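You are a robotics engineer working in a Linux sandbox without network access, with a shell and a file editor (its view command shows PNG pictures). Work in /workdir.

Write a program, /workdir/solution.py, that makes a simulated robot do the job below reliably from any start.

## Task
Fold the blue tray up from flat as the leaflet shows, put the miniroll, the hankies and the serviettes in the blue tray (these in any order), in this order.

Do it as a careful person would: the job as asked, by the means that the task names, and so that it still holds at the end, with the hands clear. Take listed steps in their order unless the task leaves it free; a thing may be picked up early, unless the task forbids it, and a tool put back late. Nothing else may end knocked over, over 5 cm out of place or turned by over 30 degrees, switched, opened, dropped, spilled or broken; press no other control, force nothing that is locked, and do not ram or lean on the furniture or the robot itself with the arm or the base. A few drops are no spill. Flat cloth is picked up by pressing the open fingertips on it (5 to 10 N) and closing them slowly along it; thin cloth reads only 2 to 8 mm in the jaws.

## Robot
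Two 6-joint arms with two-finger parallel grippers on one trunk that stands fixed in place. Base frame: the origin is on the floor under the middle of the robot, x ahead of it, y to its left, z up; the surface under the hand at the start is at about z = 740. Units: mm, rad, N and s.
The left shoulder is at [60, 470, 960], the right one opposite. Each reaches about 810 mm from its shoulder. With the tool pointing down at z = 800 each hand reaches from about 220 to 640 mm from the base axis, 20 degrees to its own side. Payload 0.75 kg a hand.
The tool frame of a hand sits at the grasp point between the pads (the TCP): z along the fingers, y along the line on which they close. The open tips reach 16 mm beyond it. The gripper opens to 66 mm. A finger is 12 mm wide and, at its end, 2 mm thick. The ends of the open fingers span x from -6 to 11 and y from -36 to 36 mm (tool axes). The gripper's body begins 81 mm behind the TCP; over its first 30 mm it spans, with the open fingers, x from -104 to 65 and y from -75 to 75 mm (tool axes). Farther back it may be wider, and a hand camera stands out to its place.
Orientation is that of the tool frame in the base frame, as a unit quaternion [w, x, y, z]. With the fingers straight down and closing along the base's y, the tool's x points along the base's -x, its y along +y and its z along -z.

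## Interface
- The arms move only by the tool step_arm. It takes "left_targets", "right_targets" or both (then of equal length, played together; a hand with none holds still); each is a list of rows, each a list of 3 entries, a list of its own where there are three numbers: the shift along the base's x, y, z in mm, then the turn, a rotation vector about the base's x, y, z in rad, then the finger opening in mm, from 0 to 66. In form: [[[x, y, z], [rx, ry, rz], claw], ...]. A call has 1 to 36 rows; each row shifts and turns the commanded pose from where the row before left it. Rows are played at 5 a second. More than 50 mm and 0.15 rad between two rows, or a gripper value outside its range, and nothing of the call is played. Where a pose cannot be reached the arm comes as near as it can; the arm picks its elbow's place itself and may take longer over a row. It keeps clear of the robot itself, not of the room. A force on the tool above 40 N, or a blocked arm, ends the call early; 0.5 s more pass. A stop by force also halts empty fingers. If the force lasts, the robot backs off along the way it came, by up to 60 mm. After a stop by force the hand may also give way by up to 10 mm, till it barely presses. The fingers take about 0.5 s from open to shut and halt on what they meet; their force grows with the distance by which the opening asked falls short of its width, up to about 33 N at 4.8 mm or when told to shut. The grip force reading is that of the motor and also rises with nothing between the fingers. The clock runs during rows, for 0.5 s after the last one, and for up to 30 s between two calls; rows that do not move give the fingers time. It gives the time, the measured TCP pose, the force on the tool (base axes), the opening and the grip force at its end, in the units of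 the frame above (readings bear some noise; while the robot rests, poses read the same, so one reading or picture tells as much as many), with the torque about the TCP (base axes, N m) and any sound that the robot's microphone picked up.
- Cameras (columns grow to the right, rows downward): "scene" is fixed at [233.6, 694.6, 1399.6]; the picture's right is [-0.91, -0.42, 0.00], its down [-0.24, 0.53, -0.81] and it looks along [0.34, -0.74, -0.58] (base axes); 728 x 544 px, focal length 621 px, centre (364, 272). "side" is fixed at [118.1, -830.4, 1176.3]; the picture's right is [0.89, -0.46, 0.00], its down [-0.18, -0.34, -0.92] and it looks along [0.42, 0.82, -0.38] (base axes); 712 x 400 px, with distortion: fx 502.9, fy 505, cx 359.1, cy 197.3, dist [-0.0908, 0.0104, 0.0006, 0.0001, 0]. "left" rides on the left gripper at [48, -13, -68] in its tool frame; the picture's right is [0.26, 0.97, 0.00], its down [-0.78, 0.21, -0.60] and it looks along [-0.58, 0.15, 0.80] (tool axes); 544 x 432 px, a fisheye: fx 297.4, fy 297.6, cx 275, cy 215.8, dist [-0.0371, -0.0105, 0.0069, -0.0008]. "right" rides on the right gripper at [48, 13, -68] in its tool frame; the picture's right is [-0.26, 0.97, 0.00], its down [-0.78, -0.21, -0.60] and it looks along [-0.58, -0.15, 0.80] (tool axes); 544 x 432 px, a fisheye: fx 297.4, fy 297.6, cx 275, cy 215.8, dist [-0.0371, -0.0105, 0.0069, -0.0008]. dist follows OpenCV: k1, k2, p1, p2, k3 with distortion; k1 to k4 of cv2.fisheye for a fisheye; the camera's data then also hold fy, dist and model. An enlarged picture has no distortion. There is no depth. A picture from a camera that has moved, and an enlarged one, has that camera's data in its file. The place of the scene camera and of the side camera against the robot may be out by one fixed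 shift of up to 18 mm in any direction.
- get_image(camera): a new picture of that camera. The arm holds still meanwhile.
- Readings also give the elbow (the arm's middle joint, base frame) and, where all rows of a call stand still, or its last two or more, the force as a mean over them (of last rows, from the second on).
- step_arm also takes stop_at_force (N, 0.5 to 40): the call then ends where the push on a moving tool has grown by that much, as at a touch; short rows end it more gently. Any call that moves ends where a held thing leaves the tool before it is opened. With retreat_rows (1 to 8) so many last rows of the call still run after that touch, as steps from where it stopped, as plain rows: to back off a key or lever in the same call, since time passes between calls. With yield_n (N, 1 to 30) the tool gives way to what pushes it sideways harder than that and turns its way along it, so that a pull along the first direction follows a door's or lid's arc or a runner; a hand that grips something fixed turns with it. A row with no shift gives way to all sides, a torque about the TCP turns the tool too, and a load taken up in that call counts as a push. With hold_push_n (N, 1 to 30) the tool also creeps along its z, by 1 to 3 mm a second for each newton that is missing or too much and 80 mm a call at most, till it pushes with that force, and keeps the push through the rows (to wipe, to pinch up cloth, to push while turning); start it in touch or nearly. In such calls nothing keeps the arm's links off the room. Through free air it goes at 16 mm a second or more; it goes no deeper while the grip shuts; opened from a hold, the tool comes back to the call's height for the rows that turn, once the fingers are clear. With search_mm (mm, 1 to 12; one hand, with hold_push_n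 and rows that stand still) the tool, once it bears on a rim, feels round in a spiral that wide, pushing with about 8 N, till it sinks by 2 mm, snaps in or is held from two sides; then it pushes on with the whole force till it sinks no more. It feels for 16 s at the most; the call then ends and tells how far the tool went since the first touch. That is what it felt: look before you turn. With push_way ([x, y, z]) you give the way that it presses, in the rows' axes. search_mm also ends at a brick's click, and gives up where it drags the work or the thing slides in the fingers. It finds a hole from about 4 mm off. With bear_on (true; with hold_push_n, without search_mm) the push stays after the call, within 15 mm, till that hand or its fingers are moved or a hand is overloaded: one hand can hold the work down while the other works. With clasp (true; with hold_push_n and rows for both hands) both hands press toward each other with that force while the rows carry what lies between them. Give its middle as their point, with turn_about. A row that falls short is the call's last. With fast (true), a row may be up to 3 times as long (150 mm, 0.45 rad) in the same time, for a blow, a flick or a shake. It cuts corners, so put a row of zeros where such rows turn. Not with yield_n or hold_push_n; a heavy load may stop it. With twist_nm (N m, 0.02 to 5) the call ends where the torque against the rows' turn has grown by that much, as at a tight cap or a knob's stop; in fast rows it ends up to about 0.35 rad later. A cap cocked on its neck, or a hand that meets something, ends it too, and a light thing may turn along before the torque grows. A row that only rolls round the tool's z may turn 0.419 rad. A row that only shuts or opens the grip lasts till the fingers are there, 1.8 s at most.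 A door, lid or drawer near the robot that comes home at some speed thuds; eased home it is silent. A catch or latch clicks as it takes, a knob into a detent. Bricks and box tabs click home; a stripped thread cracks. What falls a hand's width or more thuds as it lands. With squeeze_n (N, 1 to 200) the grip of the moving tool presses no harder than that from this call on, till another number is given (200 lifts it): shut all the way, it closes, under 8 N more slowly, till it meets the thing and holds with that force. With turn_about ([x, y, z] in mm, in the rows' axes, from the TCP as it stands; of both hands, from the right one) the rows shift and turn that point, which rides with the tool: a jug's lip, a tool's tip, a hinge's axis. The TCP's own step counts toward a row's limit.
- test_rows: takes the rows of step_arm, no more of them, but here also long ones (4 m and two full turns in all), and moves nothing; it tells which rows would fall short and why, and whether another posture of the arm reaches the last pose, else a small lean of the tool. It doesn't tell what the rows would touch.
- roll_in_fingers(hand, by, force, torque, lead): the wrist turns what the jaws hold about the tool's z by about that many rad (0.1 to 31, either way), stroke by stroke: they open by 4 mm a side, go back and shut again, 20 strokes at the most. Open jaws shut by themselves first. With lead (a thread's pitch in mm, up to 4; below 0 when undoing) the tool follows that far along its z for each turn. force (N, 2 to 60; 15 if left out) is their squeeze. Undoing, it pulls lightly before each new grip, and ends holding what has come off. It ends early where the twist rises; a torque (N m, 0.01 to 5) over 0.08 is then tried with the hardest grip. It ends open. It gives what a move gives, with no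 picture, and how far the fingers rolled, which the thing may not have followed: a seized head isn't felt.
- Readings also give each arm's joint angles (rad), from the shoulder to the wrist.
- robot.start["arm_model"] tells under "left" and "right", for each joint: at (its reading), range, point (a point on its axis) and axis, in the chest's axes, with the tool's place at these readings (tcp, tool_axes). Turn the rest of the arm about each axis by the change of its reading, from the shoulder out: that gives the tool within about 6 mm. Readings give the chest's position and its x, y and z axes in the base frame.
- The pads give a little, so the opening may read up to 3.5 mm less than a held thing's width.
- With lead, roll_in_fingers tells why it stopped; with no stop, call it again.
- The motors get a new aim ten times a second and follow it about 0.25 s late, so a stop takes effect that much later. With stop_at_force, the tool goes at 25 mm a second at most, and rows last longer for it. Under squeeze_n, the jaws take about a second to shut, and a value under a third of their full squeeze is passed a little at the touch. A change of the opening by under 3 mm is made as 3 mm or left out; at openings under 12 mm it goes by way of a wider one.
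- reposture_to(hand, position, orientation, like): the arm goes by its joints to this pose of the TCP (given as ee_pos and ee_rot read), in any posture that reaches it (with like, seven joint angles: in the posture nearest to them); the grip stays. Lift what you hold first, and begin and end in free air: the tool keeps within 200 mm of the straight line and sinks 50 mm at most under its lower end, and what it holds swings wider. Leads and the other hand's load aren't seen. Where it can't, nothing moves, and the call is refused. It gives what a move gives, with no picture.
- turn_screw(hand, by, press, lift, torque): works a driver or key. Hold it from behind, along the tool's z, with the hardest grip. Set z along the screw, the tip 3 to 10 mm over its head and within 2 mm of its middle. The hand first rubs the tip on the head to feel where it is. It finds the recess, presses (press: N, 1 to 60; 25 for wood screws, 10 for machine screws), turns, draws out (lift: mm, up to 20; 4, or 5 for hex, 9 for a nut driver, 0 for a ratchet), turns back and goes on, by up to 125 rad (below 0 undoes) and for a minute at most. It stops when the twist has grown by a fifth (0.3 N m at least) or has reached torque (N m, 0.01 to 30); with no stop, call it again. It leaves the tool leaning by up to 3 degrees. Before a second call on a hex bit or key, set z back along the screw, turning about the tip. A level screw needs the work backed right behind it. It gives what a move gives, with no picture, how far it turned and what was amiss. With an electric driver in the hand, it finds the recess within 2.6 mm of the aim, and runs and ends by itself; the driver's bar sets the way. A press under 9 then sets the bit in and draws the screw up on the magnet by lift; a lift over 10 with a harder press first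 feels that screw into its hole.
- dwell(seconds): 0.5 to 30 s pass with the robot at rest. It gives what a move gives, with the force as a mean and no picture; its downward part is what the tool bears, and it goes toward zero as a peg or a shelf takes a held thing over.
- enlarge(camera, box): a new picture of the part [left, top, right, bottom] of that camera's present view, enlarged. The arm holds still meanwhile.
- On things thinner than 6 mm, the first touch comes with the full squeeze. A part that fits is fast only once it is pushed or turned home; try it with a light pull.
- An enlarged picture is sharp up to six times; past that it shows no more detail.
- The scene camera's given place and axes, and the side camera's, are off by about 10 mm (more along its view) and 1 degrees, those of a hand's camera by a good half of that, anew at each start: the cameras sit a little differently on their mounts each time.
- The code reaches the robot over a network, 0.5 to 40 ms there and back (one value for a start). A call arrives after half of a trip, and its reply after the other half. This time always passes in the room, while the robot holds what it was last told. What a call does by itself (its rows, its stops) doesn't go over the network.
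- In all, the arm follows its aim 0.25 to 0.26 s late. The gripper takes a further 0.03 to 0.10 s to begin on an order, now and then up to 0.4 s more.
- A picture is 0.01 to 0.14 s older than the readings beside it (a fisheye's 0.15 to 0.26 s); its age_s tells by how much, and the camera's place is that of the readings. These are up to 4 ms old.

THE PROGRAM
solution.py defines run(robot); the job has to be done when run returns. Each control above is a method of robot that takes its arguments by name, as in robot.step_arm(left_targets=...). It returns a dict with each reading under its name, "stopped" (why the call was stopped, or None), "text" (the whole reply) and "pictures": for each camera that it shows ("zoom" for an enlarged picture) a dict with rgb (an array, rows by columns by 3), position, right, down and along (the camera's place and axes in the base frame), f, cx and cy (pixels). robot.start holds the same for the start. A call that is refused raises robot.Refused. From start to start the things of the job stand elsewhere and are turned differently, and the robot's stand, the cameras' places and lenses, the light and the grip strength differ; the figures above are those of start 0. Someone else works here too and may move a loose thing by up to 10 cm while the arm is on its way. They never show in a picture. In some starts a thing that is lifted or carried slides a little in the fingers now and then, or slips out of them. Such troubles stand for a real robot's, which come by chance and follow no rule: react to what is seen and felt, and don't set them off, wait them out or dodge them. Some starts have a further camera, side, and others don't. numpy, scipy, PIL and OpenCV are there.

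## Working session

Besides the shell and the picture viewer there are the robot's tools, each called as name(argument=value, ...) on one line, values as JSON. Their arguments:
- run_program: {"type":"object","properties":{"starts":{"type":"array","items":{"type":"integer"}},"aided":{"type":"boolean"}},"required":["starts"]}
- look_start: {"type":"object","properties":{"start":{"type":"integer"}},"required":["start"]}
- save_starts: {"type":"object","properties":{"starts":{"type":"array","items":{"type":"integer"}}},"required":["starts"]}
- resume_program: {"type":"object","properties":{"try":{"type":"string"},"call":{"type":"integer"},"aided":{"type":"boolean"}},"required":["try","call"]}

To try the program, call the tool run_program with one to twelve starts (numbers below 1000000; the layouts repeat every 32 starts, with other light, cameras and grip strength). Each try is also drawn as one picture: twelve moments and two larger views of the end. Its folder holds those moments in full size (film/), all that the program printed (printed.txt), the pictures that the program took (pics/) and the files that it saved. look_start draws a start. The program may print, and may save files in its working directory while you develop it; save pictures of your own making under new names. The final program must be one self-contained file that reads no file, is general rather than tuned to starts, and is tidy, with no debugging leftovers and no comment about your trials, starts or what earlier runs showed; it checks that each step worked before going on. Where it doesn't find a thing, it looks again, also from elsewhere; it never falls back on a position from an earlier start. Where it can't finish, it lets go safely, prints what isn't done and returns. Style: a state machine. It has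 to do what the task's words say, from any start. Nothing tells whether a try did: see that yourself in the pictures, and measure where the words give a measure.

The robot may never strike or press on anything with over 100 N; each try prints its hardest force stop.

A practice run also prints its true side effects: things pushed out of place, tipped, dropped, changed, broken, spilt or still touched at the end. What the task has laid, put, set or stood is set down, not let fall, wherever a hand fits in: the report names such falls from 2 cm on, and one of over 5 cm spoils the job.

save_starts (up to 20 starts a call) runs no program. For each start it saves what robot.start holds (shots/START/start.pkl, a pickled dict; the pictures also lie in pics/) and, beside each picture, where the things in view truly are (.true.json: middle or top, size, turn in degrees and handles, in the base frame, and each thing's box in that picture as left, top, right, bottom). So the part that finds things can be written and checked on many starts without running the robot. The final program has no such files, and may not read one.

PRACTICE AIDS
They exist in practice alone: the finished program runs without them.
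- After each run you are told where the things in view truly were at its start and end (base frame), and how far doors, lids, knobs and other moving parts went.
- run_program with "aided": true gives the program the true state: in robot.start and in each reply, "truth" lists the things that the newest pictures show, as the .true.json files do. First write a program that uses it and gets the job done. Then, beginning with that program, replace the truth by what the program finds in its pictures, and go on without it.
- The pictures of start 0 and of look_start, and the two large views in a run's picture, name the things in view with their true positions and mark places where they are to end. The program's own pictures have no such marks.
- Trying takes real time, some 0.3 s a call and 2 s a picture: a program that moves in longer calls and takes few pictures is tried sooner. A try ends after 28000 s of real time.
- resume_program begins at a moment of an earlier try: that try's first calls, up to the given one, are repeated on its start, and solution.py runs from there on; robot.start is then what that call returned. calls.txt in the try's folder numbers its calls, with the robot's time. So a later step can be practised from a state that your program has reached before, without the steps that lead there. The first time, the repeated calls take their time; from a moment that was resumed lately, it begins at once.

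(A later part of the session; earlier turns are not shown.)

```bash
cd /workdir; cat src/b_see.py
```

```text
# ---------------------------------------------------------------- pictures

CELL = 8.0
MAP = np.stack(np.meshgrid(np.arange(80, 900, CELL), np.arange(-680, 681, CELL), TABLE, indexing="ij"), -1)[:, :, 0]


def climb(state, spread, score, rounds, loyalty=0):
    """Tries each number of `state` within its spread, ever finer, and keeps the best score."""
    home = state.copy()
    for width in 0.55 ** np.arange(rounds):
        for index in np.flatnonzero(spread):
            values = state[index] + spread[index] * width * np.linspace(-1, 1, 13)
            away = abs(values - home[index]) / spread[index]
            values, scores = values[away <= 1.001], []
            for state[index] in values:
                scores.append(score())
            state[index] = values[np.argmax(scores - loyalty * away[away <= 1.001])]


class Camera:
    """A camera and how far it truly sits from its given place (shift, turn)."""

    def __init__(self, arm=None):
        self.arm = arm
        self.error = np.zeros(6)
        self.doubt = np.repeat([6, rad(0.5)] if arm else [15, rad(1.2)], 3)


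class Picture:
    """A picture sorted into colours, with the geometry to project into it."""

    def __init__(self, data, camera):
        self.data, self.camera, self.arm = data, camera, camera.arm
        u, _, v = np.linalg.svd(np.c_[data["right"], data["down"], data["along"]])
        self.given = np.array(data["position"], float), u @ v
        self.q = self.arm.read_q if self.arm else None
        self.slack = np.zeros(6)
        rgb = cv2.GaussianBlur(data["rgb"].astype(np.float32), (0, 0), 0.7)
        red, green, blue = np.moveaxis(np.log(rgb + 8), -1, 0)
        self.shape = red.shape
        self.bright = rgb.max(-1)
        self.cool, self.green = blue - red, green - (red + blue) / 2
        self.blueness = (rgb[..., 2] - rgb[..., 0]) / (rgb[..., 2] + rgb[..., 0] + 20)
        self.blue = (self.cool > 0.26) & (self.green > -0.08) & (self.green < 0.12 + 0.12 * self.cool)
        self.warm = (self.cool < -0.14) & (self.bright > 25)
        self.vote = cv2.resize(self.blue.astype(np.float32) - self.warm, None, fx=0.25, fy=0.25,
                               interpolation=cv2.INTER_AREA)
        self.place()
        self.sort_against_table(rgb[..., 1])

    def sort_against_table(self, light):
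        """Masks for wood, wrappers and labels, judged against the table's own colour."""
        pixels = self.project(MAP[20:70, 20:150])
        on_table = self.at(self.warm, pixels, False)
        tint, cast, shade, peak = (
            np.median(self.at(layer, pixels)[on_table]) if on_table.sum() > 30 else usual
            for layer, usual in ((self.cool, -0.6), (self.green, 0.04), (light, 130), (self.bright, 170)))
        cool, green, lit = self.cool - tint, self.green - cast, self.bright > 25
        self.glaring = peak > 230
        self.paint = {
            "orange": (self.bright > 60) & ((cool < -0.9) | (cool < 0.1) & (green + 0.13 * cool < -0.075)),
            "green": lit & (cool > 0.2) & (green > 0.13 + 0.12 * cool),
            "purple": lit & (self.cool > 0.1) & (green < -0.13)}
        self.wood = (lit & (self.cool < 0.6 * tint) & (abs(green + 0.13 * cool) < 0.055)
                     & ~self.paint["orange"])
        self.label = (self.cool > 0.55 * tint) & (self.cool < 0.26) & (light > shade)

    def place(self):
        """Works out where the camera truly was, from the errors as now known."""
        position, axes = self.given
        self.mount = np.eye(3)
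        if self.arm:
            read_tcp, read_R = self.arm.chain(self.q)[:2]
            tcp, self.mount, *self.joints = self.arm.chain(self.q + self.arm.offset + self.slack)
            swing = self.mount @ read_R.T
            position, axes = tcp + swing @ (position - read_tcp), swing @ axes
        self.position = position + self.mount @ self.camera.error[:3]
        self.axes = turn(self.mount @ self.camera.error[3:]) @ axes

    def project(self, points):
        data = self.data
        x, y, z = np.moveaxis((points - self.position) @ self.axes, -1, 0)
        if data.get("model") == "fisheye":
            r = np.maximum(np.hypot(x, y), 1e-9)
            angle = np.minimum(np.arctan2(r, z), 1.5)
            scale = angle * np.polyval([*data["dist"][::-1], 1], angle ** 2) / r
        else:
            scale = 1 / np.maximum(z, 1)
        return np.stack([data["cx"] + data["f"] * x * scale,
                         data["cy"] + data.get("fy", data["f"]) * y * scale], -1)

    def mm_per_pixel(self, point):
        return norm(point - self.position) / self.data["f"]

    def at(self, layer, pixels, outside=0):
        """A layer's nearest values at some pixels."""
        u, v = np.moveaxis(np.rint(pixels).astype(int), -1, 0)
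        inside = (u >= 0) & (v >= 0) & (u < self.shape[1]) & (v < self.shape[0])
        return np.where(inside, layer[v * inside, u * inside], outside)

    def cover(self, polygons, scale=1.0):
        """Mask of what the polygons (in pixels) cover."""
        mask = np.zeros(self.shape if scale == 1 else self.vote.shape, np.uint8)
        for polygon in polygons:
            corners = np.clip((polygon + 0.5) * scale - 0.5, -9000, 9000) * 16
            cv2.fillPoly(mask, [corners.astype(np.int32)], 1, shift=4)
        return mask

    def blue_edges(self, pixels, normals, reach):
        """Along each normal: how far off blue ends on something warm, and whether it does."""
        steps = np.arange(-reach - 3, reach + 3.1, 0.5)
        u, v = np.moveaxis(pixels[:, None] + normals[:, None] * steps[:, None], -1, 0)
        line = ndimage.map_coordinates(self.blueness, [v, u], order=1, cval=0)
        blue = self.at(self.blue, np.stack([u, v], -1), False)
        steps, fall = steps[6:-6], np.maximum(line[:, 4:-8] - line[:, 8:-4], 0)
        score = fall * (blue[:, :-12] & (line[:, 12:] < -0.06)) * (1 - 0.4 * abs(steps) / reach)
        weight = (fall * (abs(steps - steps[score.argmax(1), None]) <= 1.5)) ** 2
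        return weight @ steps / np.maximum(weight.sum(1), 1e-9), score.max(1) > 0.05


# ---------------------------------------------------------------- the tray

CARD = 2.8
WALL_HINGE, WALL_EDGE, EAR_HINGE = 66.5, 130.5, 105.0
END_HINGE, TOP_HINGE, INNER_HINGE, INNER_EDGE = 108.4, 171.4, 178.1, 240.6


def blank_panels():
    """name: (parent, a point on the hinge, the way away from it, corners), parents first."""
    strip = lambda a, y0, b, y1: np.array([(-a, y0), (a, y0), (b, y1), (-b, y1)])
    panels = {"base": (None, None, None, strip(WALL_HINGE, -END_HINGE, WALL_HINGE, END_HINGE))}
    for sx in (-1, 1):
        corners = strip(104.5, sx * WALL_HINGE, 104.5, sx * WALL_EDGE)[:, ::-1]
        panels["wall", sx] = "base", sx * WALL_HINGE * X, sx * X, corners
        for sy in (-1, 1):
            corners = np.array([(68.5, 104.5), (128.3, 104.5), (126.4, 143), (112.7, 167.8), (71, 167.8)])
            panels["ear", sx, sy] = ("wall", sx), sy * EAR_HINGE * Y, sy * Y, corners * (sx, sy)
    for sy in (-1, 1):
        parent = "base"
        for name, a, y0, b, y1 in (("outer", 67, END_HINGE, 67, TOP_HINGE),
                                   ("top", 66, TOP_HINGE, 65, INNER_HINGE),
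                                   ("inner", 63.7, INNER_HINGE, 62.2, INNER_EDGE)):
            panels[name, sy] = parent, sy * y0 * Y, sy * Y, strip(a, sy * y0, b, sy * y1)
            parent = name, sy
    return panels


def panel_rims(spacing=11):
    """Points round all panels: place, way along the rim, panel number, whether at a corner."""
    rows = []
    for number, (*_, corners) in enumerate(PANELS.values()):
        for a, b in zip(corners, np.roll(corners, -1, 0)):
            count = int(np.ceil(norm(b - a) / spacing))
            rows += [(np.r_[a + (b - a) * i / count, 0], np.r_[unit(b - a), 0], number, i == 0)
                     for i in range(count)]
    return [np.array(column) for column in zip(*rows)]


PANELS = blank_panels()
HINGES = list(PANELS)[1:]
RIM, RIM_WAY, RIM_PANEL, RIM_CORNER = panel_rims()
PANEL_STARTS = np.flatnonzero(np.diff(RIM_PANEL)) + 1


def hangs_on(panel, hinge):
    return panel is not None and (panel == hinge or hangs_on(PANELS[panel][0], hinge))


CARRIED = np.array([[hangs_on(panel, hinge) for hinge in HINGES] for panel in PANELS])


class Tray:
    """The tray as x, y, yaw and the angles of its twelve creases."""

    def __init__(self, x=0.0, y=0.0, yaw=0.0):
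        self.state = np.r_[x, y, yaw, np.zeros(len(HINGES))]

    def __getitem__(self, hinge):
        return float(deg(self.state[3 + HINGES.index(hinge)]))

    def __setitem__(self, hinge, degrees):
        self.state[3 + HINGES.index(hinge)] = rad(degrees)

    def moved(self, pose):
        other = Tray()
        other.state = np.r_[pose, self.state[3:]]
        return other

    @property
    def axes(self):
        return turn(Z * self.state[2])

    def at(self, x, y, z):
        """A place in the tray's axes, z above the table, in the base frame."""
        return np.r_[self.state[:2], TABLE] + self.axes @ [x, y, z]

    def local(self, point):
        return (point - self.at(0, 0, 0)) @ self.axes

    def frames(self):
        """Turn and shift of each panel, and an axis and a point for each crease."""
        frames, creases = {"base": (self.axes, self.at(0, 0, CARD / 2))}, []
        for hinge, angle in zip(HINGES, self.state[3:]):
            parent, point, away, _ = PANELS[hinge]
            R, t = frames[parent]
            axis = np.array([away[1], -away[0], 0])
            folded = R @ turn(axis * angle)
            frames[hinge] = folded, t + (R - folded) @ point
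            creases.append((R @ axis, t + R @ point))
        return [np.array(column) for column in (*zip(*frames.values()), *zip(*creases))]

    def rim(self, eye):
        """The rim points on the faces that look toward `eye`, and the rim's ways."""
        R, t = self.frames()[:2]
        facing = np.sign(np.sum((eye - t) * R[:, :, 2], 1))[:, None]
        t = t + facing * R[:, :, 2] * CARD / 2
        R = R[RIM_PANEL]
        return np.einsum("nij,nj->ni", R, RIM) + t[RIM_PANEL], np.einsum("nij,nj->ni", R, RIM_WAY)

    def overlap(self, pictures):
        """Blue less table-coloured area (mm2) that the tray would cover in the pictures."""
        total = 0.0
        for picture in pictures:
            pixels = picture.project(self.rim(picture.position)[0])
            mask = picture.cover(np.split(pixels, PANEL_STARTS), 0.25)
            total += cv2.sumElems(mask * picture.vote)[0] * (4 * picture.mm_per_pixel(self.at(0, 0, 0))) ** 2
        return total

    def silhouette(self, picture):
        """Rim points on the outline in a picture: numbers, pixels and outward normals."""
        points, ways = self.rim(picture.position)
        pixels = picture.project(points)
        mask = picture.cover(np.split(pixels, PANEL_STARTS))
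        normals = (picture.project(points + ways) - pixels)[:, ::-1] * [1, -1]
        normals /= np.maximum(np.linalg.norm(normals, axis=1), 1e-9)[:, None]
        covered = lambda away: picture.at(mask, pixels + normals * away, 2)
        normals *= np.where(covered(2.5) == 1, -1, 1)[:, None]
        gap = 6 / picture.mm_per_pixel(self.at(0, 0, 0)) + 3
        chosen = np.flatnonzero((covered(-2.5) == 1) & (covered(2.5) == 0) & (covered(gap) == 0) & ~RIM_CORNER)
        return chosen, pixels[chosen], normals[chosen]

    def match(self, picture, reach):
        """Outline points paired with the edges seen within `reach` mm of them."""
        chosen, pixels, normals = self.silhouette(picture)
        if len(chosen) == 0:
            return chosen, pixels, normals
        reach = np.clip(np.round(reach / picture.mm_per_pixel(self.at(0, 0, 0))), 3, 45)
        off, found = picture.blue_edges(pixels, normals, reach)
        return chosen[found], (pixels + normals * off[:, None])[found], normals[found]

    def agreement(self, pictures):
        """How many outline points the pictures bear out, and how many they speak against."""
        good = bad = 0
        for picture in pictures:
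            _, pixels, normals = self.silhouette(picture)
            margin = normals * (4 / picture.mm_per_pixel(self.at(0, 0, 0)) + 1)
            look = lambda layer, side: picture.at(layer, pixels + side * margin, False)
            good += np.sum(look(picture.blue, -1) & look(picture.warm, 1))
            bad += np.sum(look(picture.warm, -1) | look(picture.blue, 1))
        return good, bad


# ---------------------------------------------------------------- fitting

JOINT_DOUBT = rad([2, 1, 1, 5, 1.5, 5])
JOINT_SLACK = rad([0.3, 0.15, 0.15, 0.5, 0.4, 0.5])


def levers(points, pulls, axes, pivots):
    """Effect of small turns about some axes on residuals that grow along `pulls`."""
    return np.einsum("nkj,kj->nk", np.cross(points[:, None] - pivots, pulls[:, None]), axes)


class Fit:
    """Least squares on the tray's outline in some pictures.

    The tray's state and a little slack in the joints of each picture are always free;
    with `calibrating`, so are the errors of the arms and cameras.
    """

    def __init__(self, tray, expected, doubt, pictures, calibrating=False):
        self.tray, self.pictures = tray, pictures
        self.blocks = [(tray.state, expected, doubt)]
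        self.blocks += [(picture.slack, 0, JOINT_SLACK) for picture in pictures if picture.arm]
        self.arms = []
        if calibrating:
            cameras = list(dict.fromkeys(picture.camera for picture in pictures))
            self.arms = [camera.arm for camera in cameras if camera.arm]
            self.blocks += [(camera.error, 0, camera.doubt) for camera in cameras]
            self.blocks += [(arm.offset, 0, JOINT_DOUBT) for arm in self.arms]
        self.doubt = np.concatenate([doubt for _, _, doubt in self.blocks])

    def rows(self, *parts):
        """Jacobian rows from (block, columns) pairs; blocks that are not free drop out."""
        given = {id(block): columns for block, columns in parts}
        count = len(parts[0][1])
        return np.hstack([given.get(id(block), np.zeros((count, len(block)))) for block, _, _ in self.blocks])

    def edge_terms(self, picture, chosen, edges, normals, tolerance):
        tray, scale = self.tray, picture.mm_per_pixel(self.tray.at(0, 0, 0))
        points = tray.rim(picture.position)[0][chosen]
        miss = lambda shift: np.sum((picture.project(points + shift) - edges) * normals, 1)
        error = miss(0)
        pulls = np.stack([miss(axis) - error for axis in np.eye(3)], 1)
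        creases = levers(points, pulls, *tray.frames()[2:]) * CARRIED[RIM_PANEL[chosen]]
        parts = [(tray.state, np.c_[pulls[:, :2], levers(points, pulls, Z[None], tray.at(0, 0, 0)), creases]),
                 (picture.camera.error,
                  -np.c_[pulls @ picture.mount, levers(points, pulls, picture.mount.T, picture.position)])]
        if picture.arm:
            joints = -levers(points, pulls, *picture.joints)
            parts += [(picture.slack, joints), (picture.arm.offset, joints)]
        weight = 1 / np.hypot(0.6, 0.6 / scale) / np.hypot(1, error * scale / tolerance)
        return self.rows(*parts) * weight[:, None], error * weight

    def arm_terms(self):
        """The fingertips are never far from where they are read."""
        doubt = np.array([5, 5, 3.0])
        for arm in self.arms:
            read = np.array([400, SIDE[arm.name] * 120, TABLE])
            tcp, R, axes, pivots = arm.chain(arm.solve(read + FINGERTIP, posture(-X)) + arm.offset)
            tip = tcp + R @ FINGERTIP
            yield self.rows((arm.offset, np.cross(axes, tip - pivots).T)) / doubt[:, None], (tip - read) / doubt

    def run(self, reaches):
        """Pairs the outline with edges within ever shorter reaches (mm) and solves."""
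        for reach in reaches:
            matches = [self.tray.match(picture, reach) for picture in self.pictures]
            for tolerance in (reach / 2, reach / 4):
                terms = [self.edge_terms(picture, *match, max(tolerance, 1))
                         for picture, match in zip(self.pictures, matches)]
                J, error = map(np.concatenate, zip(*terms, *self.arm_terms()))
                J = J * self.doubt
                prior = np.concatenate([(block - mean) / doubt for block, mean, doubt in self.blocks])
                step = -np.linalg.solve(J.T @ J + np.eye(len(prior)), J.T @ error + prior) * self.doubt
                for block, _, _ in self.blocks:
                    block += step[:len(block)]
                    step = step[len(block):]
                for picture in self.pictures:
                    picture.place()


def footprint(polygons, half):
    """Raster of polygons seen from above, `half` cells to each side of the origin."""
    mask = np.zeros(2 * np.broadcast_to(half, 2) + 1, np.uint8)
    for polygon in polygons:
        corners = (polygon[:, :2] / CELL + half)[:, ::-1]
        cv2.fillPoly(mask, [np.rint(corners * 16).astype(np.int32)], 1, shift=4)
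    return mask


def find_tray(tray, pictures):
    """Puts the tray where its plan view best covers blue and is ringed by the table."""
    votes = np.zeros(MAP.shape[:2], np.float32)
    for picture in pictures:
        votes += picture.at(picture.blue * 1.0 - picture.warm, picture.project(MAP))
    best = -np.inf
    for yaw in rad(np.arange(-90, 90, 5)):
        inside = footprint(np.split(tray.moved([0, 0, yaw]).rim(Z * 1e4)[0], PANEL_STARTS), 38)
        template = 2.0 * inside - cv2.dilate(inside, np.ones((9, 9), np.uint8))
        score = cv2.filter2D(votes, -1, template, borderType=cv2.BORDER_CONSTANT)
        if score.max() > best:
            best, pose = score.max(), [*MAP.reshape(-1, 3)[score.argmax(), :2], yaw]
    tray.state[:3] = pose
```

```bash
cd /workdir; cat src/c_things.py src/d_steps.py
```

```text
# ---------------------------------------------------------------- things and table

class Thing:
    """A pack or the roll: x, y, yaw of its length, and its size as it now rests."""

    def __init__(self, name, colour, size, is_round=False):
        self.name, self.colour, self.is_round = name, colour, is_round
        a, b, c = size
        self.rests = [(a, b, c), (c, b, a)] if is_round else [(a, b, c), (a, c, b), (b, c, a)]
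        self.size = size
        self.state = np.zeros(3)
        self.known = False

    @property
    def upright(self):
        return self.size[2] > self.size[0]

    def at(self, along=0.0, height=0.0):
        return np.r_[self.state[:2], TABLE + height] + level(self.state[2]) * along

    def hull(self):
        if self.is_round:
            angles = np.arange(12) * np.pi / 6
            points = np.array([(np.cos(a), np.sin(a), end) for a in angles for end in (-1, 1)])
            points = points if self.upright else points[:, ::-1]
        else:
            points = np.array(list(itertools.product((-1, 1), repeat=3)))
        return self.at(0, self.size[2] / 2) + (points * self.size / 2) @ turn(Z * self.state[2]).T

    def discs(self):
        """Circles that cover it in plan, each as x, y, radius and height."""
        length, width, height = self.size
        offsets = np.linspace(-1, 1, 3) * (length - width) / 2
        return [(*self.at(along)[:2], width * (0.5 if self.is_round else 0.65), height) for along in offsets]

    def covered(self, picture, layers, grow=0):
        """How much (mm2) of each layer lies under its outline, grown by `grow` mm."""
        scale = picture.mm_per_pixel(self.at())
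        points = self.hull()
        points += np.sign(points - points.mean(0)) * grow
        outline = cv2.convexHull(picture.project(points).astype(np.float32))[:, 0]
        low = np.clip(outline.min(0), 0, picture.shape[::-1]).astype(int)
        high = np.clip(outline.max(0) + 2, 0, picture.shape[::-1]).astype(int)
        if (high <= low).any() or (self.at() - picture.position) @ picture.axes[:, 2] < 40:
            return np.zeros(len(layers))
        mask = np.zeros((high - low)[::-1], np.uint8)
        cv2.fillConvexPoly(mask, np.rint((outline - low) * 16).astype(np.int32), 1, shift=4)
        window = np.s_[low[1]:high[1], low[0]:high[0]]
        return np.array([np.count_nonzero(mask & layer[window]) for layer in layers]) * scale ** 2

    def overlap(self, pictures):
        return sum(self.covered(picture, (picture.paint[self.colour], picture.label, picture.wood, picture.blue))
                   @ (1, 0.5, -1, -0.4) for picture in pictures)

    def shown_in(self, picture):
        """Whether it fills its outline as it should, with the table or the tray round it."""
        layers = (picture.paint[self.colour], picture.label, picture.wood, picture.blue,
                  np.ones(picture.shape, bool))
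        paint, label, wood, _, whole = inner = self.covered(picture, layers)
        stray, _, *ground, ring = self.covered(picture, layers, 10) - inner
        return (paint > 400 and paint + label > max(0.4 * whole, 1800) and wood < 0.3 * whole
                and stray < 0.15 * ring and sum(ground) > 0.45 * ring)

    def gone_from(self, pictures):
        """Whether bare table shows where it was."""
        wood, whole = sum(self.covered(picture, (picture.wood, np.ones(picture.shape, bool))) for picture in pictures)
        return wood > max(0.33 * whole, 1500)

    def fit(self, pictures, spread):
        """Tries each way of resting near the present place, the present one favoured."""
        home, usual, found = self.state.copy(), self.size, []
        for self.size in self.rests:
            for yaw in rad([0, 60, 120]):
                self.state = home + [0, 0, yaw]
                climb(self.state, np.array([spread, spread, rad(40)]), lambda: self.overlap(pictures), 3)
                score = self.overlap(pictures)
                found.append((score + 0.2 * abs(score) * (self.size == usual), self.size, self.state))
        _, self.size, self.state = max(found, key=lambda entry: entry[0])
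        climb(self.state, np.array([12, 12, rad(15)]), lambda: self.overlap(pictures), 4)

    def find(self, pictures, table):
        """Looks for it all over the table; where no picture shows it well, nothing changes."""
        size = self.size
        found = [(-np.inf, self.state, size)]
        votes = sum(picture.at(picture.paint[self.colour], picture.project(MAP + Z * 25), False)
                    for picture in pictures)
        votes = ndimage.gaussian_filter(1.0 * votes * table.within, 3.5)
        while votes.max() > 0.03 and len(found) < 4:
            self.state, self.size = np.r_[MAP.reshape(-1, 3)[votes.argmax(), :2], 0], size
            votes[np.linalg.norm(MAP - self.at(), axis=-1) < 110] = 0
            near = [picture for picture in pictures
                    if self.covered(picture, [picture.paint[self.colour]], 40)[0] > 300]
            self.fit(near, 50)
            shown = any(self.shown_in(picture) for picture in near)
            found.append((self.overlap(near) if shown else -np.inf, self.state, self.size))
        score, self.state, self.size = max(found, key=lambda entry: entry[0])
        return score > 0


class Table:
    """Where the pictures show the table's top: its front edge, and what stands on it."""

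    def __init__(self, pictures, tray):
        middle = np.array(MAP.shape[:2]) // 2
        plan = np.split(tray.rim(Z * 1e4)[0] - MAP[tuple(middle)], PANEL_STARTS)
        self.seen = footprint(plan, middle)[:len(MAP), :MAP.shape[1]] > 0
        for picture in [picture for picture in pictures if not picture.glaring] or pictures:
            self.seen |= picture.at(picture.wood, picture.project(MAP), False)
        self.seen = ndimage.binary_opening(ndimage.binary_closing(self.seen), iterations=4)
        band = self.seen[:, abs(MAP[0, :, 1]) < 400]
        self.edge = float(np.percentile(MAP[band.argmax(0), 0, 0][band.any(0)], 60))
        self.within = (MAP[..., 0] > self.edge) & ndimage.binary_fill_holes(
            ndimage.binary_dilation(self.seen, iterations=5))

    def clutter(self, things):
        """Circles (x, y, radius, height) round the rim of whatever else stands on the table."""
        for thing in things:
            if thing.known:
                self.seen |= np.linalg.norm(MAP - thing.at(), axis=-1) < 90
        blocked = ndimage.binary_opening(~self.seen & (MAP[..., 0] > self.edge + 40), iterations=3)
        rim = blocked & ~ndimage.binary_erosion(blocked, border_value=1)
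        return [(x, y, 5, 200) for x, y in np.unique(np.round(MAP[rim][:, :2] / 20), axis=0) * 20]

    def free_spot(self, thing, others, trays, shoulder):
        """A bare spot within easy reach, far from the tray's places and near the thing."""
        away = lambda point: np.linalg.norm((MAP - point)[..., :2], axis=-1)
        room = np.min([ndimage.distance_transform_edt(self.seen) * CELL - 70, MAP[..., 0] - self.edge - 75,
                       540 - away(shoulder), away(shoulder) - 280, *(away(other.at()) - 135 for other in others)], 0)
        apart = np.min([away(tray.at(0, y, 0)) for tray in trays for y in (-200, 0, 200)], 0)
        score = 10 * np.minimum(room, 0) + np.minimum(apart, 240) - 0.2 * away(thing.at())
        return MAP.reshape(-1, 3)[score.argmax()]


# ---------------------------------------------------------------- steps, in the tray's axes

class Step:
    """A piece of work at the tray.

    `legs` are (mm a row, waypoints) for the `point` of the working hand, `holds` the poses
    in which hands press on the card, and `pressed` further spots that need the table under them.
    """

    def __init__(self, kind, part=None, hand=None, legs=(), holds=None, point=FINGERTIP, pressed=()):
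        self.kind, self.part, self.hand, self.legs, self.point = kind, part, hand, legs, point
        self.holds = holds or {}
        self.poses = [(hand, tip + R @ (FINGERTIP - point), R, jaws)
                      for _, path in legs for tip, R, jaws, *_ in path]
        self.poses += [(name, *pose) for name, pose in self.holds.items()]
        self.pressed = np.array([*pressed, *(tip for tip, _, _ in self.holds.values())]).reshape(-1, 3)


def hold(sy, x, y, lean, jaws):
    """The hand of side `sy` standing on flat card, leaning toward its own side."""
    tip = np.array([x, sy * y, CARD + 6 * np.sin(rad(lean))])
    return {HAND_AT[sy]: (tip, posture(-sy * Y, lean), jaws)}


def hold_inside(sy):
    return hold(sy, 0, 42, 22, 56)


def drag_step(tray, leans):
    holds = {}
    for sy, lean in leans.items():
        holds |= hold(sy, 0, 140, lean, 0) if tray["outer", sy] < 8 else hold_inside(sy)
    return Step("drag", holds=holds)


def crease_step(hinge, sy):
    """One fingertip on the table at a flat flap's edge, the other on its crease; then a roll."""
    outward = PANELS[hinge][2]
    if hinge[0] == "wall":
        edge, upright = outward * WALL_EDGE + sy * 85 * Y, posture(hinge[1] * sy * Y)
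    else:
        edge, upright = outward * INNER_EDGE, posture(-X)
    way = np.sign(upright[:, 1] @ outward)
    outer, inner = np.array([-4, way * 33, 16]), np.array([-4, -way * 33, 16])
    rolled = lambda angle: turn(np.cross(outward, Z) * rad(angle)) @ upright
    path = [(edge + 4 * outward, rolled(-4.5), 66)]
    path += [(edge - 66 * outward + rolled(angle) @ (outer - inner), rolled(angle), 66)
             for angle in range(0, 41, 10)]
    step = Step("crease", hinge, HAND_AT[sy], [(2, path)], hold(-sy, 0, 88, 24, 24), outer, [edge + 10 * outward])
    step.edge, step.outward, step.rolled, step.pivot = edge, outward, rolled, inner
    return step


def wall_step(sx, sy, start, top):
    """The outer finger hooks a creased long wall and sweeps it over to `top` degrees and back."""
    def waypoint(radius, angle, tilt=0, share=0.0, inward=0.0, down=0.0, off=0.0):
        along = np.array([sx * np.cos(rad(angle)), 0, np.sin(rad(angle))])
        across = np.array([-sx * along[2], 0, sx * along[0]])
        tip = np.array([sx * WALL_HINGE, sy * 68, CARD / 2]) + along * radius - across * off
        push = across * share * (23.4 + 1.56 * angle) / radius - along * inward - Z * down
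        return tip, posture(-sy * Y, 16, sx * sy * tilt), 66, push

    if start < 45:
        rim, R = waypoint(64, start, 10)[:2]
        rim[2] = max(rim[2] - 13.4, 2)
        low = deg(np.arcsin(rim[2] / 60))
        entry = (rim + sx * 8 * X, R, 66, NO_PUSH)
        hook = [(rim - sx * 5 * X, R, 66, NO_PUSH), (rim - sx * 5 * X, R, 66, waypoint(64, start, inward=2.5)[3]),
                waypoint(59, low + 10, 10, 0.6, 2.5), waypoint(56, max(35, low + 15), 10, 0.9, 2),
                waypoint(51, 50, 5, 1, 1)]
    else:
        entry = waypoint(50, start - 16)
        hook = [waypoint(50, start, off=3)]
    sweep = [waypoint(50, angle, 0, min(1, (angle - start) / 45), off=3)
             for angle in (65, 80, 95, 110, 125, 136) if angle > start + 8]
    over = [waypoint(52, top, 0, 1, down=0.3 * (top - 136), off=3)]
    back = [waypoint(52, angle, 0, share, off=3) for angle, share in ((135, 0.6), (115, 0.3), (100, 0.1), (85, 0))]
    legs = [(4, [entry]), (4, hook), (8, sweep), (3, over), (14, back + [waypoint(57, 72)])]
    return Step("wall", ("wall", sx), HAND_AT[sy], legs, hold(-sy, -sx * 28, 60, 14, 24),
                np.array([0, -sx * sy * 33, 16]))


def ear_step(sx, sy, wall, start):
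    """The jaws take an ear by its top edge and turn it in well past square, then back."""
    def waypoint(angle, jaws, lift=0, wall=89):
        up = np.array([sx * np.cos(rad(wall)), 0, np.sin(rad(wall))])
        away = sy * Y * np.cos(rad(angle)) + np.array([-sx * up[2], 0, sx * up[0]]) * np.sin(rad(angle))
        tip = np.array([sx * WALL_HINGE, sy * EAR_HINGE, CARD / 2]) + up * (46 + lift) + away * 36
        return tip, np.c_[sx * away, np.cross(-up, sx * away), -up], jaws, NO_PUSH

    first = max(start, -12)
    seen = waypoint(start, 44, wall=wall)[0], *waypoint(first, 44)[1:]
    legs = [(12, [seen]), (12, [waypoint(first, 44), waypoint(first, 0)]),
            (12, [waypoint(angle, 0) for angle in np.linspace(first, 166, int((166 - first) / 8) + 2)]),
            (12, [waypoint(angle, 0) for angle in np.linspace(158, 90, 10)]
             + [waypoint(90, 24), waypoint(90, 24), waypoint(90, 24, 35)])]
    return Step("ear", ("ear", sx, sy), HAND_AT[sy], legs, hold_inside(-sy))


def end_step(sy, outer, top, inner):
    """Raises an end flap, bends its top over the ears and brings the inner wall down inside.

    The flap's present angles tell where the work begins.
    """
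    def flap(outer, top, inner, along, off):
        """Place (Y, z) off the inner wall's under face, and the way that pushes it over."""
        a, b, c = (np.array([np.cos(angle), np.sin(angle)]) for angle in rad(np.cumsum([outer, top, inner])))
        over = np.array([-c[1], c[0]])
        return (np.array([END_HINGE, CARD / 2]) + (TOP_HINGE - END_HINGE) * a + (INNER_HINGE - TOP_HINGE) * b
                + along * c - off * over), over

    def waypoint(finger, place, tilt, jaws=66, push=(0, 0)):
        """`finger` is 1 for the outer fingertip, -1 for the inner one, 0 for their middle."""
        y, z = place + finger * jaws / 2 * np.array([-np.cos(rad(tilt)), np.sin(rad(tilt))])
        return np.array([0, sy * y, z]), posture(-X, 0, -sy * tilt), jaws, np.array([0, sy * push[0], push[1]])

    def on_flap(finger, angles, along, tilt, force=0, off=2.5, jaws=66):
        place, over = flap(*angles, along, off)
        return waypoint(finger, place, tilt, jaws, force * over)

    pad = 14 * np.array([np.sin(rad(17)), np.cos(rad(17))])
    rim = flap(outer, top, inner, 62, 3)[0]
    root = on_flap(1, (40, 0, 17), 15, 18, off=14)
    lift = [
        (5, [waypoint(1, (rim[0] + 11, max(rim[1] - 14, 3)), 12)]),
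        (5, [waypoint(1, (rim[0] - 1, max(rim[1] - 14, 3)), 12)]
         + [waypoint(1, flap(*angles, 62, 3)[0] - pad, 12) for angles in ((2, 6, 20), (6, 9, 25), (15, 11, 31))
            if flap(*angles, 62, 3)[0][1] > rim[1]]),
        (12, [on_flap(1, (angle, 11, 31 + angle / 13), 48, 12) for angle in (22, 35, 50, 65, 78, 90)]),
        (16, [on_flap(1, angles, 48, tilt) for *angles, tilt in
              ((75, 6, 28, 14), (60, 3, 22, 16), (45, 0, 17, 18), (38, 0, 14, 18))] + [root])]
    bend = [
        (8, [on_flap(1, angles, 15, tilt, force) for *angles, tilt, force in
             ((48, 1, 18, 18, 0), (62, 3, 20, 14, 1), (76, 5, 23, 10, 1), (90, 10, 28, 6, 3))]),
        (3, [on_flap(1, (90, 30, 32), 15, 5, 4), on_flap(1, (90, 50, 35), 15, 4, 4)]),
        (3, [on_flap(1, (90, 70, 38), 15, 2, 4), on_flap(1, (90, 88, 42), 15, 0, 4)]),
        (12, [on_flap(1, (88, 70, 35), 15, 0), on_flap(1, (70, 62, 30), 18, 0, off=12), waypoint(1, (112, 120), 0)])]
    tuck = [
        (16, [waypoint(-1, (132, 120), 0), on_flap(-1, (48, 52, 26), 46, 0, off=12)]),
        (8, [on_flap(-1, angles, 46, 0, force) for *angles, force in
             ((50, 54, 27, 0), (65, 58, 31, 1), (80, 64, 35, 1), (90, 72, 40, 1))]),
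        (6, [on_flap(-1, (90, 80, 45), 45, 0, 1, jaws=56), on_flap(-1, (90, 85, 55), 45, 0, 1, jaws=44)]),
        (4, [on_flap(-1, (90, 85, 70), 46, 0, 1, jaws=34)]),
        (3, [waypoint(0, (103, 21), 0, 0)] * 2)]
    if outer < 22:
        legs = lift + bend + tuck
    elif top < 30:
        legs = [(12, [waypoint(1, (max(rim[0], 180) + 16, 50), 18)]), (10, [root])] + bend + tuck
    else:
        legs = [(12, [waypoint(-1, (max(rim[0], 120) + 14, 120), 0)])] + tuck
    return Step("end", ("inner", sy), HAND_AT[sy], legs, hold_inside(-sy))


def pack_step(thing, sy, slots):
    """Stands for setting a thing down at these places along the tray."""
    back = unit(sy * Y - X) if thing.upright else -X
    path = [(np.array([0, y, grip_height(thing) + CARD]), posture(back, -12), 60) for y in slots]
    return Step("pack", thing.name, HAND_AT[sy], [(2, path)])


def grip_height(thing):
    """Height of the fingertips above a held thing's underside."""
    return thing.size[2] * 0.36 if thing.is_round and not thing.upright else max(thing.size[2] - 18, 8)


# ---------------------------------------------------------------- where the tray should lie

STANCES = np.array(list(itertools.product(range(290, 541, 10), range(-170, 171, 10), rad(range(-50, 51, 5)))))
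STAND_FRONT, STAND_TOP = 192, 105
LOW, TALL, HALF = 50, 112, 62


def hand_points(jaws):
    """Points on the fingers, the rail and the cameras, from the fingertips in tool axes."""
    fingers = [(x * min(6 + 0.3 * up, 27), y * (jaws / 2 + 2 + min(0.27 * up, 25)), -up)
               for up in range(0, 97, 16) for x in (-1, 1) for y in (-1, 0, 1)]
    boxes = (((-20, 20), 77, (-96, -119)), ((45, 65), 25, (-94, -116)), ((-120, -95, -70), 45, (-118, -158)))
    return np.array(fingers + [point for xs, half, zs in boxes
                               for point in itertools.product(xs, np.linspace(-half, half, 5), zs)])


def placed(points, poses):
    """x and y in the base frame of points in the tray's axes, a row for each pose."""
    x, y, yaw = poses.T[..., None]
    return (x + np.cos(yaw) * points[:, 0] - np.sin(yaw) * points[:, 1],
            y + np.sin(yaw) * points[:, 0] + np.cos(yaw) * points[:, 1])


class Room:
    """Tells how much room (mm) a step has with the tray at some poses."""

    def __init__(self, tray, table, things):
        self.tray, self.edge, self.things = tray, table.edge, things
        self.clutter = np.array([disc for disc in table.clutter(things) if abs(disc[1]) < 560] + [(0, 0, 0, 0)])
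        self.plan = footprint(np.split(tray.moved([0, 0, 0]).rim(Z * 1e4)[0], PANEL_STARTS), HALF)

    @staticmethod
    def reach(step, poses):
        """Room to the arms' full stretch and to the ends of the wrists' roll."""
        room = np.full(len(poses), np.inf)
        for hand, tip, R, _ in step.poses:
            wrist = tip - R[:, 2] * WRIST_TO_TIP
            x, y = (along[:, 0] - origin for along, origin in zip(placed(wrist[None], poses), SHOULDER[hand]))
            z = TABLE + wrist[2] - SHOULDER[hand][2]
            span, pan = np.sqrt(x * x + y * y + z * z), np.arctan2(y, x) - poses[:, 2]
            droop = np.arccos(np.minimum(span / (UPPER_ARM + FOREARM), 1)) - np.arcsin(z / span)
            forearm = np.c_[np.cos(pan), np.sin(pan), -np.tan(droop)] @ R
            roll = abs(np.arctan2(forearm[:, 1], -forearm[:, 0]))
            room = np.min([room, REACH - span, 100 * (WRIST_ROLL - roll)], 0)
        return room

    def sweep(self, step):
        """The hands' points, and maps of the distance from them and the card, for low and tall things."""
        cloud = np.concatenate([tip + hand_points(jaws) @ R.T for _, tip, R, jaws in step.poses])
        maps = []
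        for height in (LOW, TALL):
            mask = self.plan.copy()
            mask[tuple(np.rint(cloud[cloud[:, 2] < height, :2] / CELL + HALF).astype(int).T)] = 1
            maps.append(ndimage.distance_transform_edt(mask == 0) * CELL)
        return cloud, np.array(maps)

    @staticmethod
    def gap(maps, discs, poses):
        discs = np.asarray(discs)
        x, y, yaw = poses.T[..., None]
        x, y = discs[:, 0] - x, discs[:, 1] - y
        i, j = (np.clip(np.rint(along / CELL) + HALF, 0, 2 * HALF).astype(int)
                for along in (np.cos(yaw) * x + np.sin(yaw) * y, np.cos(yaw) * y - np.sin(yaw) * x))
        return (maps[1 * (discs[:, 3] > LOW - 10), i, j] - discs[:, 2]).min(1) - 5

    def judge(self, step, poses):
        """Rows of room: the first as to all that is fixed, then one for each loose thing."""
        cloud, maps = self.sweep(step)
        low = cv2.convexHull(cloud[cloud[:, 2] < STAND_TOP, :2].astype(np.float32))[:, 0]
        corners = PANELS["base"][3] * (1 if step.kind == "pack" else 0.7)
        fixed = [self.reach(step, poses), self.gap(maps, self.clutter, poses),
                 placed(low, poses)[0].min(1) - STAND_FRONT,
                 placed(np.r_[step.pressed[:, :2], corners], poses)[0].min(1) - self.edge - 6]
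        return np.array([np.min(fixed, 0)] + [self.gap(maps, thing.discs(), poses) for thing in self.things])

    def here(self, step):
        return self.judge(step, self.tray.state[None, :3])[:, 0]

    def drag(self):
        """The hands' poses for dragging, leaning no more than their reach asks."""
        leans = {}
        for sy in (-1, 1):
            for leans[sy] in (12, 22, 32):
                if self.reach(drag_step(self.tray, {sy: leans[sy]}), self.tray.state[None, :3])[0] > 5:
                    break
        return drag_step(self.tray, leans)

    def choose(self, phases):
        """The best pose for the steps to come, its room, and the things that are in its way.

        A phase lists jobs that may be done in any order; a job lists steps of which one will do.
        """
        now, drag = self.tray.state[:3], self.drag()
        maps = self.sweep(drag)[1]
        way = self.judge(drag, STANCES)
        for part in (0, 0.35, 0.7):
            poses = now + part * (STANCES - now)
            gaps = [self.gap(maps, discs, poses) for discs in [self.clutter] + [t.discs() for t in self.things]]
            gaps[0] += 1000 * (part == 0)
            way = np.minimum(way, np.array(gaps) + 10)
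        judged = [[np.array([self.judge(step, STANCES) for step in job]) for job in phase] for phase in phases]
        best = None
        for cleared in itertools.product((False, True), repeat=len(self.things)):
            rows = np.flatnonzero([True, *np.logical_not(cleared)])
            rooms = [np.array([job[:, rows].min(1).max(0) for job in phase]) for phase in judged]
            first = np.minimum(rooms[0].max(0), way[rows].min(0))
            score = 30 * np.minimum(first, 8) - 200 * sum(cleared)
            score -= 0.05 * np.linalg.norm((STANCES - now) * [1, 1, 150], axis=1)
            open_on = np.ones(len(STANCES))
            for room in rooms:
                score += open_on * (8 * (room > 8) + 0.25 * np.clip(room, 0, 25)).sum(0)
                open_on *= (room > 5).all(0)
            index = score.argmax()
            if best is None or score[index] > best[0]:
                best = score[index], STANCES[index], first[index], list(itertools.compress(self.things, cleared))
        return best[1:]
```

```bash
cd /workdir; cat src/e_hands.py
```

```text
# ---------------------------------------------------------------- hand skills

SAFE = 135.0
LANDING = (12, 7, 4.5, 2, -0.5, -3)


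class Hands:
    """What the hands can do, given where the tray is believed to be."""

    def __init__(self, robot, tray):
        self.body = Body(robot)
        self.arms, self.go, self.tray = self.body.arms, self.body.go, tray
        self.pressing = {}

    def based(self, tip, R, jaws, push=NO_PUSH):
        """A waypoint in the tray's axes, in the base frame."""
        return self.tray.at(*tip), self.tray.axes @ R, jaws, self.tray.axes @ push

    def follow(self, step, legs, **options):
        self.arms[step.hand].work_with(step.point)
        for speed, path in legs:
            self.go({step.hand: [self.based(*waypoint) for waypoint in path]}, speed, 0.145, **options)

    def rise(self, hands):
        """Eases off whatever the hands press on and lifts them straight up."""
        paths = {}
        for hand in hands:
            arm = self.arms[hand]
            arm.work_with(FINGERTIP)
            if arm.tip[2] < TABLE + SAFE - 1:
                here = arm.tip + arm.lag() * [0.7, 0.7, 0] if hand in self.pressing else arm.tip
                paths[hand] = [(here, None, None, NO_PUSH), (here + Z * 14,),
                               (arm.reachable(np.r_[here[:2], TABLE + SAFE], arm.R),)]
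            self.pressing.pop(hand, None)
        if paths:
            self.go(paths, rest=1)

    def travel(self, goals):
        """Takes the hands over everything to above their goals (fingertips, axes, jaws)."""
        self.rise(goals)
        self.go({hand: [(self.arms[hand].reachable(np.r_[tip[:2], max(tip[2], TABLE + SAFE)], R), R, jaws)]
                 for hand, (tip, R, jaws, *_) in goals.items()}, 40, rest=2, free=True)

    def press(self, holds, force):
        """Lands the hands on the card and leaves them pressing."""
        poses = {hand: self.based(*pose) for hand, pose in holds.items()}
        self.go({hand: [(np.r_[tip[:2], self.arms[hand].tip[2] - 10], R), (tip + Z * 26,)]
                 for hand, (tip, R, *_) in poses.items()}, free=True)
        self.go({hand: [(tip + Z * height,) for height in LANDING] + [(tip - Z * 5, None, None, -Z * force)]
                 for hand, (tip, *_) in poses.items()})
        self.pressing |= {hand: pose[0] for hand, pose in holds.items()}

    def descend(self, step):
        """Brings the working hand down to just above the step's first waypoint."""
        arm = self.arms[step.hand]
        arm.work_with(step.point)
        tip, R, jaws, _ = self.based(*step.legs[0][1][0])
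        self.go({step.hand: [(np.r_[tip[:2], max(arm.tip[2] - 10, tip[2] + 25)], R, jaws), (tip + Z * 25,)]},
                free=True)
        self.go({step.hand: [(tip + Z * 8,)]}, 9, free=True)

    def drag(self, holds, goal):
        """Slides the tray to `goal` under the fingertips and notes where they got it.

        The hand with the longer way presses harder, so that the other one does not pin the card.
        """
        change = goal - self.tray.state[:3]
        count = int((norm(change[:2]) + 140 * abs(change[2])) / 8) + 1
        stages = [self.tray.moved(goal - change * part / count) for part in range(count)][::-1]
        ways = {hand: stages[-1].at(*tip) - self.tray.at(*tip) for hand, (tip, *_) in holds.items()}
        push = lambda way: (0.6 * unit(way) - Z) * (3 + 4 * norm(way) / max(*map(norm, ways.values()), 1))
        self.go({hand: [(None, None, None, push(ways[hand]))]
                 + [(tray.at(*tip) - Z * 5, tray.axes @ R) for tray in stages]
                 for hand, (tip, R, _) in holds.items()})
        left, right = (self.arms[hand].where() for hand in SIDE)
        self.tray.state[2] = np.arctan2((right - left)[0], (left - right)[1])
        middle = self.tray.at(*np.mean([tip for tip, *_ in holds.values()], 0))
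        self.tray.state[:2] += ((left + right) / 2 - middle)[:2]

    def crease(self, step, gap, squeeze, force):
        """Pinches a flat flap between its edge and its crease and rolls it up to break the crease.

        The outer fingertip lands beside the edge; the hand rolls until the inner one bears the load.
        """
        arm = self.arms[step.hand]
        inward = -self.tray.axes @ step.outward
        spot = self.tray.at(*step.edge) - gap * inward
        rolled = lambda angle: self.tray.axes @ step.rolled(angle)
        move = lambda *waypoint, **options: self.go({step.hand: [waypoint]}, **options)

        move(spot + Z * 5, speed=3, free=True)
        arm.work_with((step.point + step.pivot) / 2)
        self.go({step.hand: [(arm.tip - Z * 7,), (None, None, None, -Z * force)]}, 2.4)
        angle = -4.5
        for number in range(9):
            torque = arm.torque @ np.cross(Z, inward)
            if number and torque < -0.15:
                break
            angle += np.clip(0.3 + torque, 0.3, 0.8)
            move(None, rolled(angle))

        move(None, None, 45, squeeze_n=squeeze)
        arm.work_with(step.pivot)
        for angle, rate in ((angle + 1, 0.01), (20, 0.08), (40, 0.08)):
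            if arm.width > 50:
                move(None, rolled(angle), None, 2 * inward - Z * force, rate=rate)
        move(None, None, 66, NO_PUSH, squeeze_n=200)
        self.go({step.hand: [(arm.tip + Z * 20,), (arm.tip + Z * 60, rolled(0))]}, 14)

    def raise_wall(self, step):
        """Holds the wall overfolded for a while, so that it springs back to upright."""
        self.follow(step, step.legs[:-1])
        self.body.dwell(8)
        self.follow(step, step.legs[-1:])

    def fold_ear(self, step):
        """Tells whether the ear stayed in the jaws."""
        self.follow(step, step.legs[:-1])
        self.body.dwell(4)
        held = 0.5 < self.arms[step.hand].width < 9
        self.follow(step, step.legs[-1:])
        return held

    def close_end(self, step):
        """Pinches the end's two walls together, then slides down them till the tabs click."""
        arm, clicks = self.arms[step.hand], self.body.clicks
        self.follow(step, step.legs)
        tip = self.tray.at(0, step.part[1] * 105, 21)
        for squeeze, depth in ((12, 0), (4, 0), (4, 5), (8, 10), (4, 4), (4, 11)):
            if self.body.clicks >= clicks + 2:
                break
            self.go({step.hand: [(tip - Z * depth,)]}, 2, rest=1 if depth else 2, squeeze_n=squeeze)
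        self.go({step.hand: [(None,), (None,)]}, squeeze_n=3)
        self.go({step.hand: [(None, None, min(arm.width + 6, 66)), (None,), (None, None, 24), (None, None, 36)]},
                squeeze_n=200)
        return self.body.clicks > clicks

    def take(self, hand, tip, R, width):
        """Closes on a thing from above and tells whether something of its width is held."""
        arm = self.arms[hand]
        self.go({hand: [(arm.reachable(tip - R[:, 2] * 45, R, REACH + 10), R)]}, 30, free=True)
        self.go({hand: [(tip,)]}, 10)
        if arm.lag()[2] > 9:
            return False
        self.go({hand: [(None, None, 0), (None,), (None,)]}, squeeze_n=15)
        self.body.carrying = abs(arm.width - width + 2) < 7
        return self.body.carrying

    def carry(self, hand, path, speed, **options):
        """Moves a held thing; a grip that has closed on nothing counts as a jolt."""
        arm = self.arms[hand]
        width = arm.width
        self.go({hand: path}, speed, 0.1, **options)
        if arm.width < width - 12:
            raise Jolt("the thing slipped out")

    def let_go(self, hand, gap=8):
        arm = self.arms[hand]
        self.body.carrying = False
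        self.go({hand: [(None, None, min(max(arm.width + gap, 14), 66), NO_PUSH), (None,)]}, squeeze_n=200)

    def pull(self, hand, tip, R, shift):
        """Slides a thing along the table with the closed fingertips on its top."""
        arm = self.arms[hand]
        self.go({hand: [(arm.reachable(tip + Z * 26, R, REACH + 10), R, 0)]}, 30, free=True)
        self.go({hand: [(tip + Z * height,) for height in LANDING] + [(tip - Z * 6, None, None, -Z * 3)]})
        self.pressing[hand] = tip
        self.go({hand: [(arm.tip + shift,)]}, 8)
        self.rise([hand])
```

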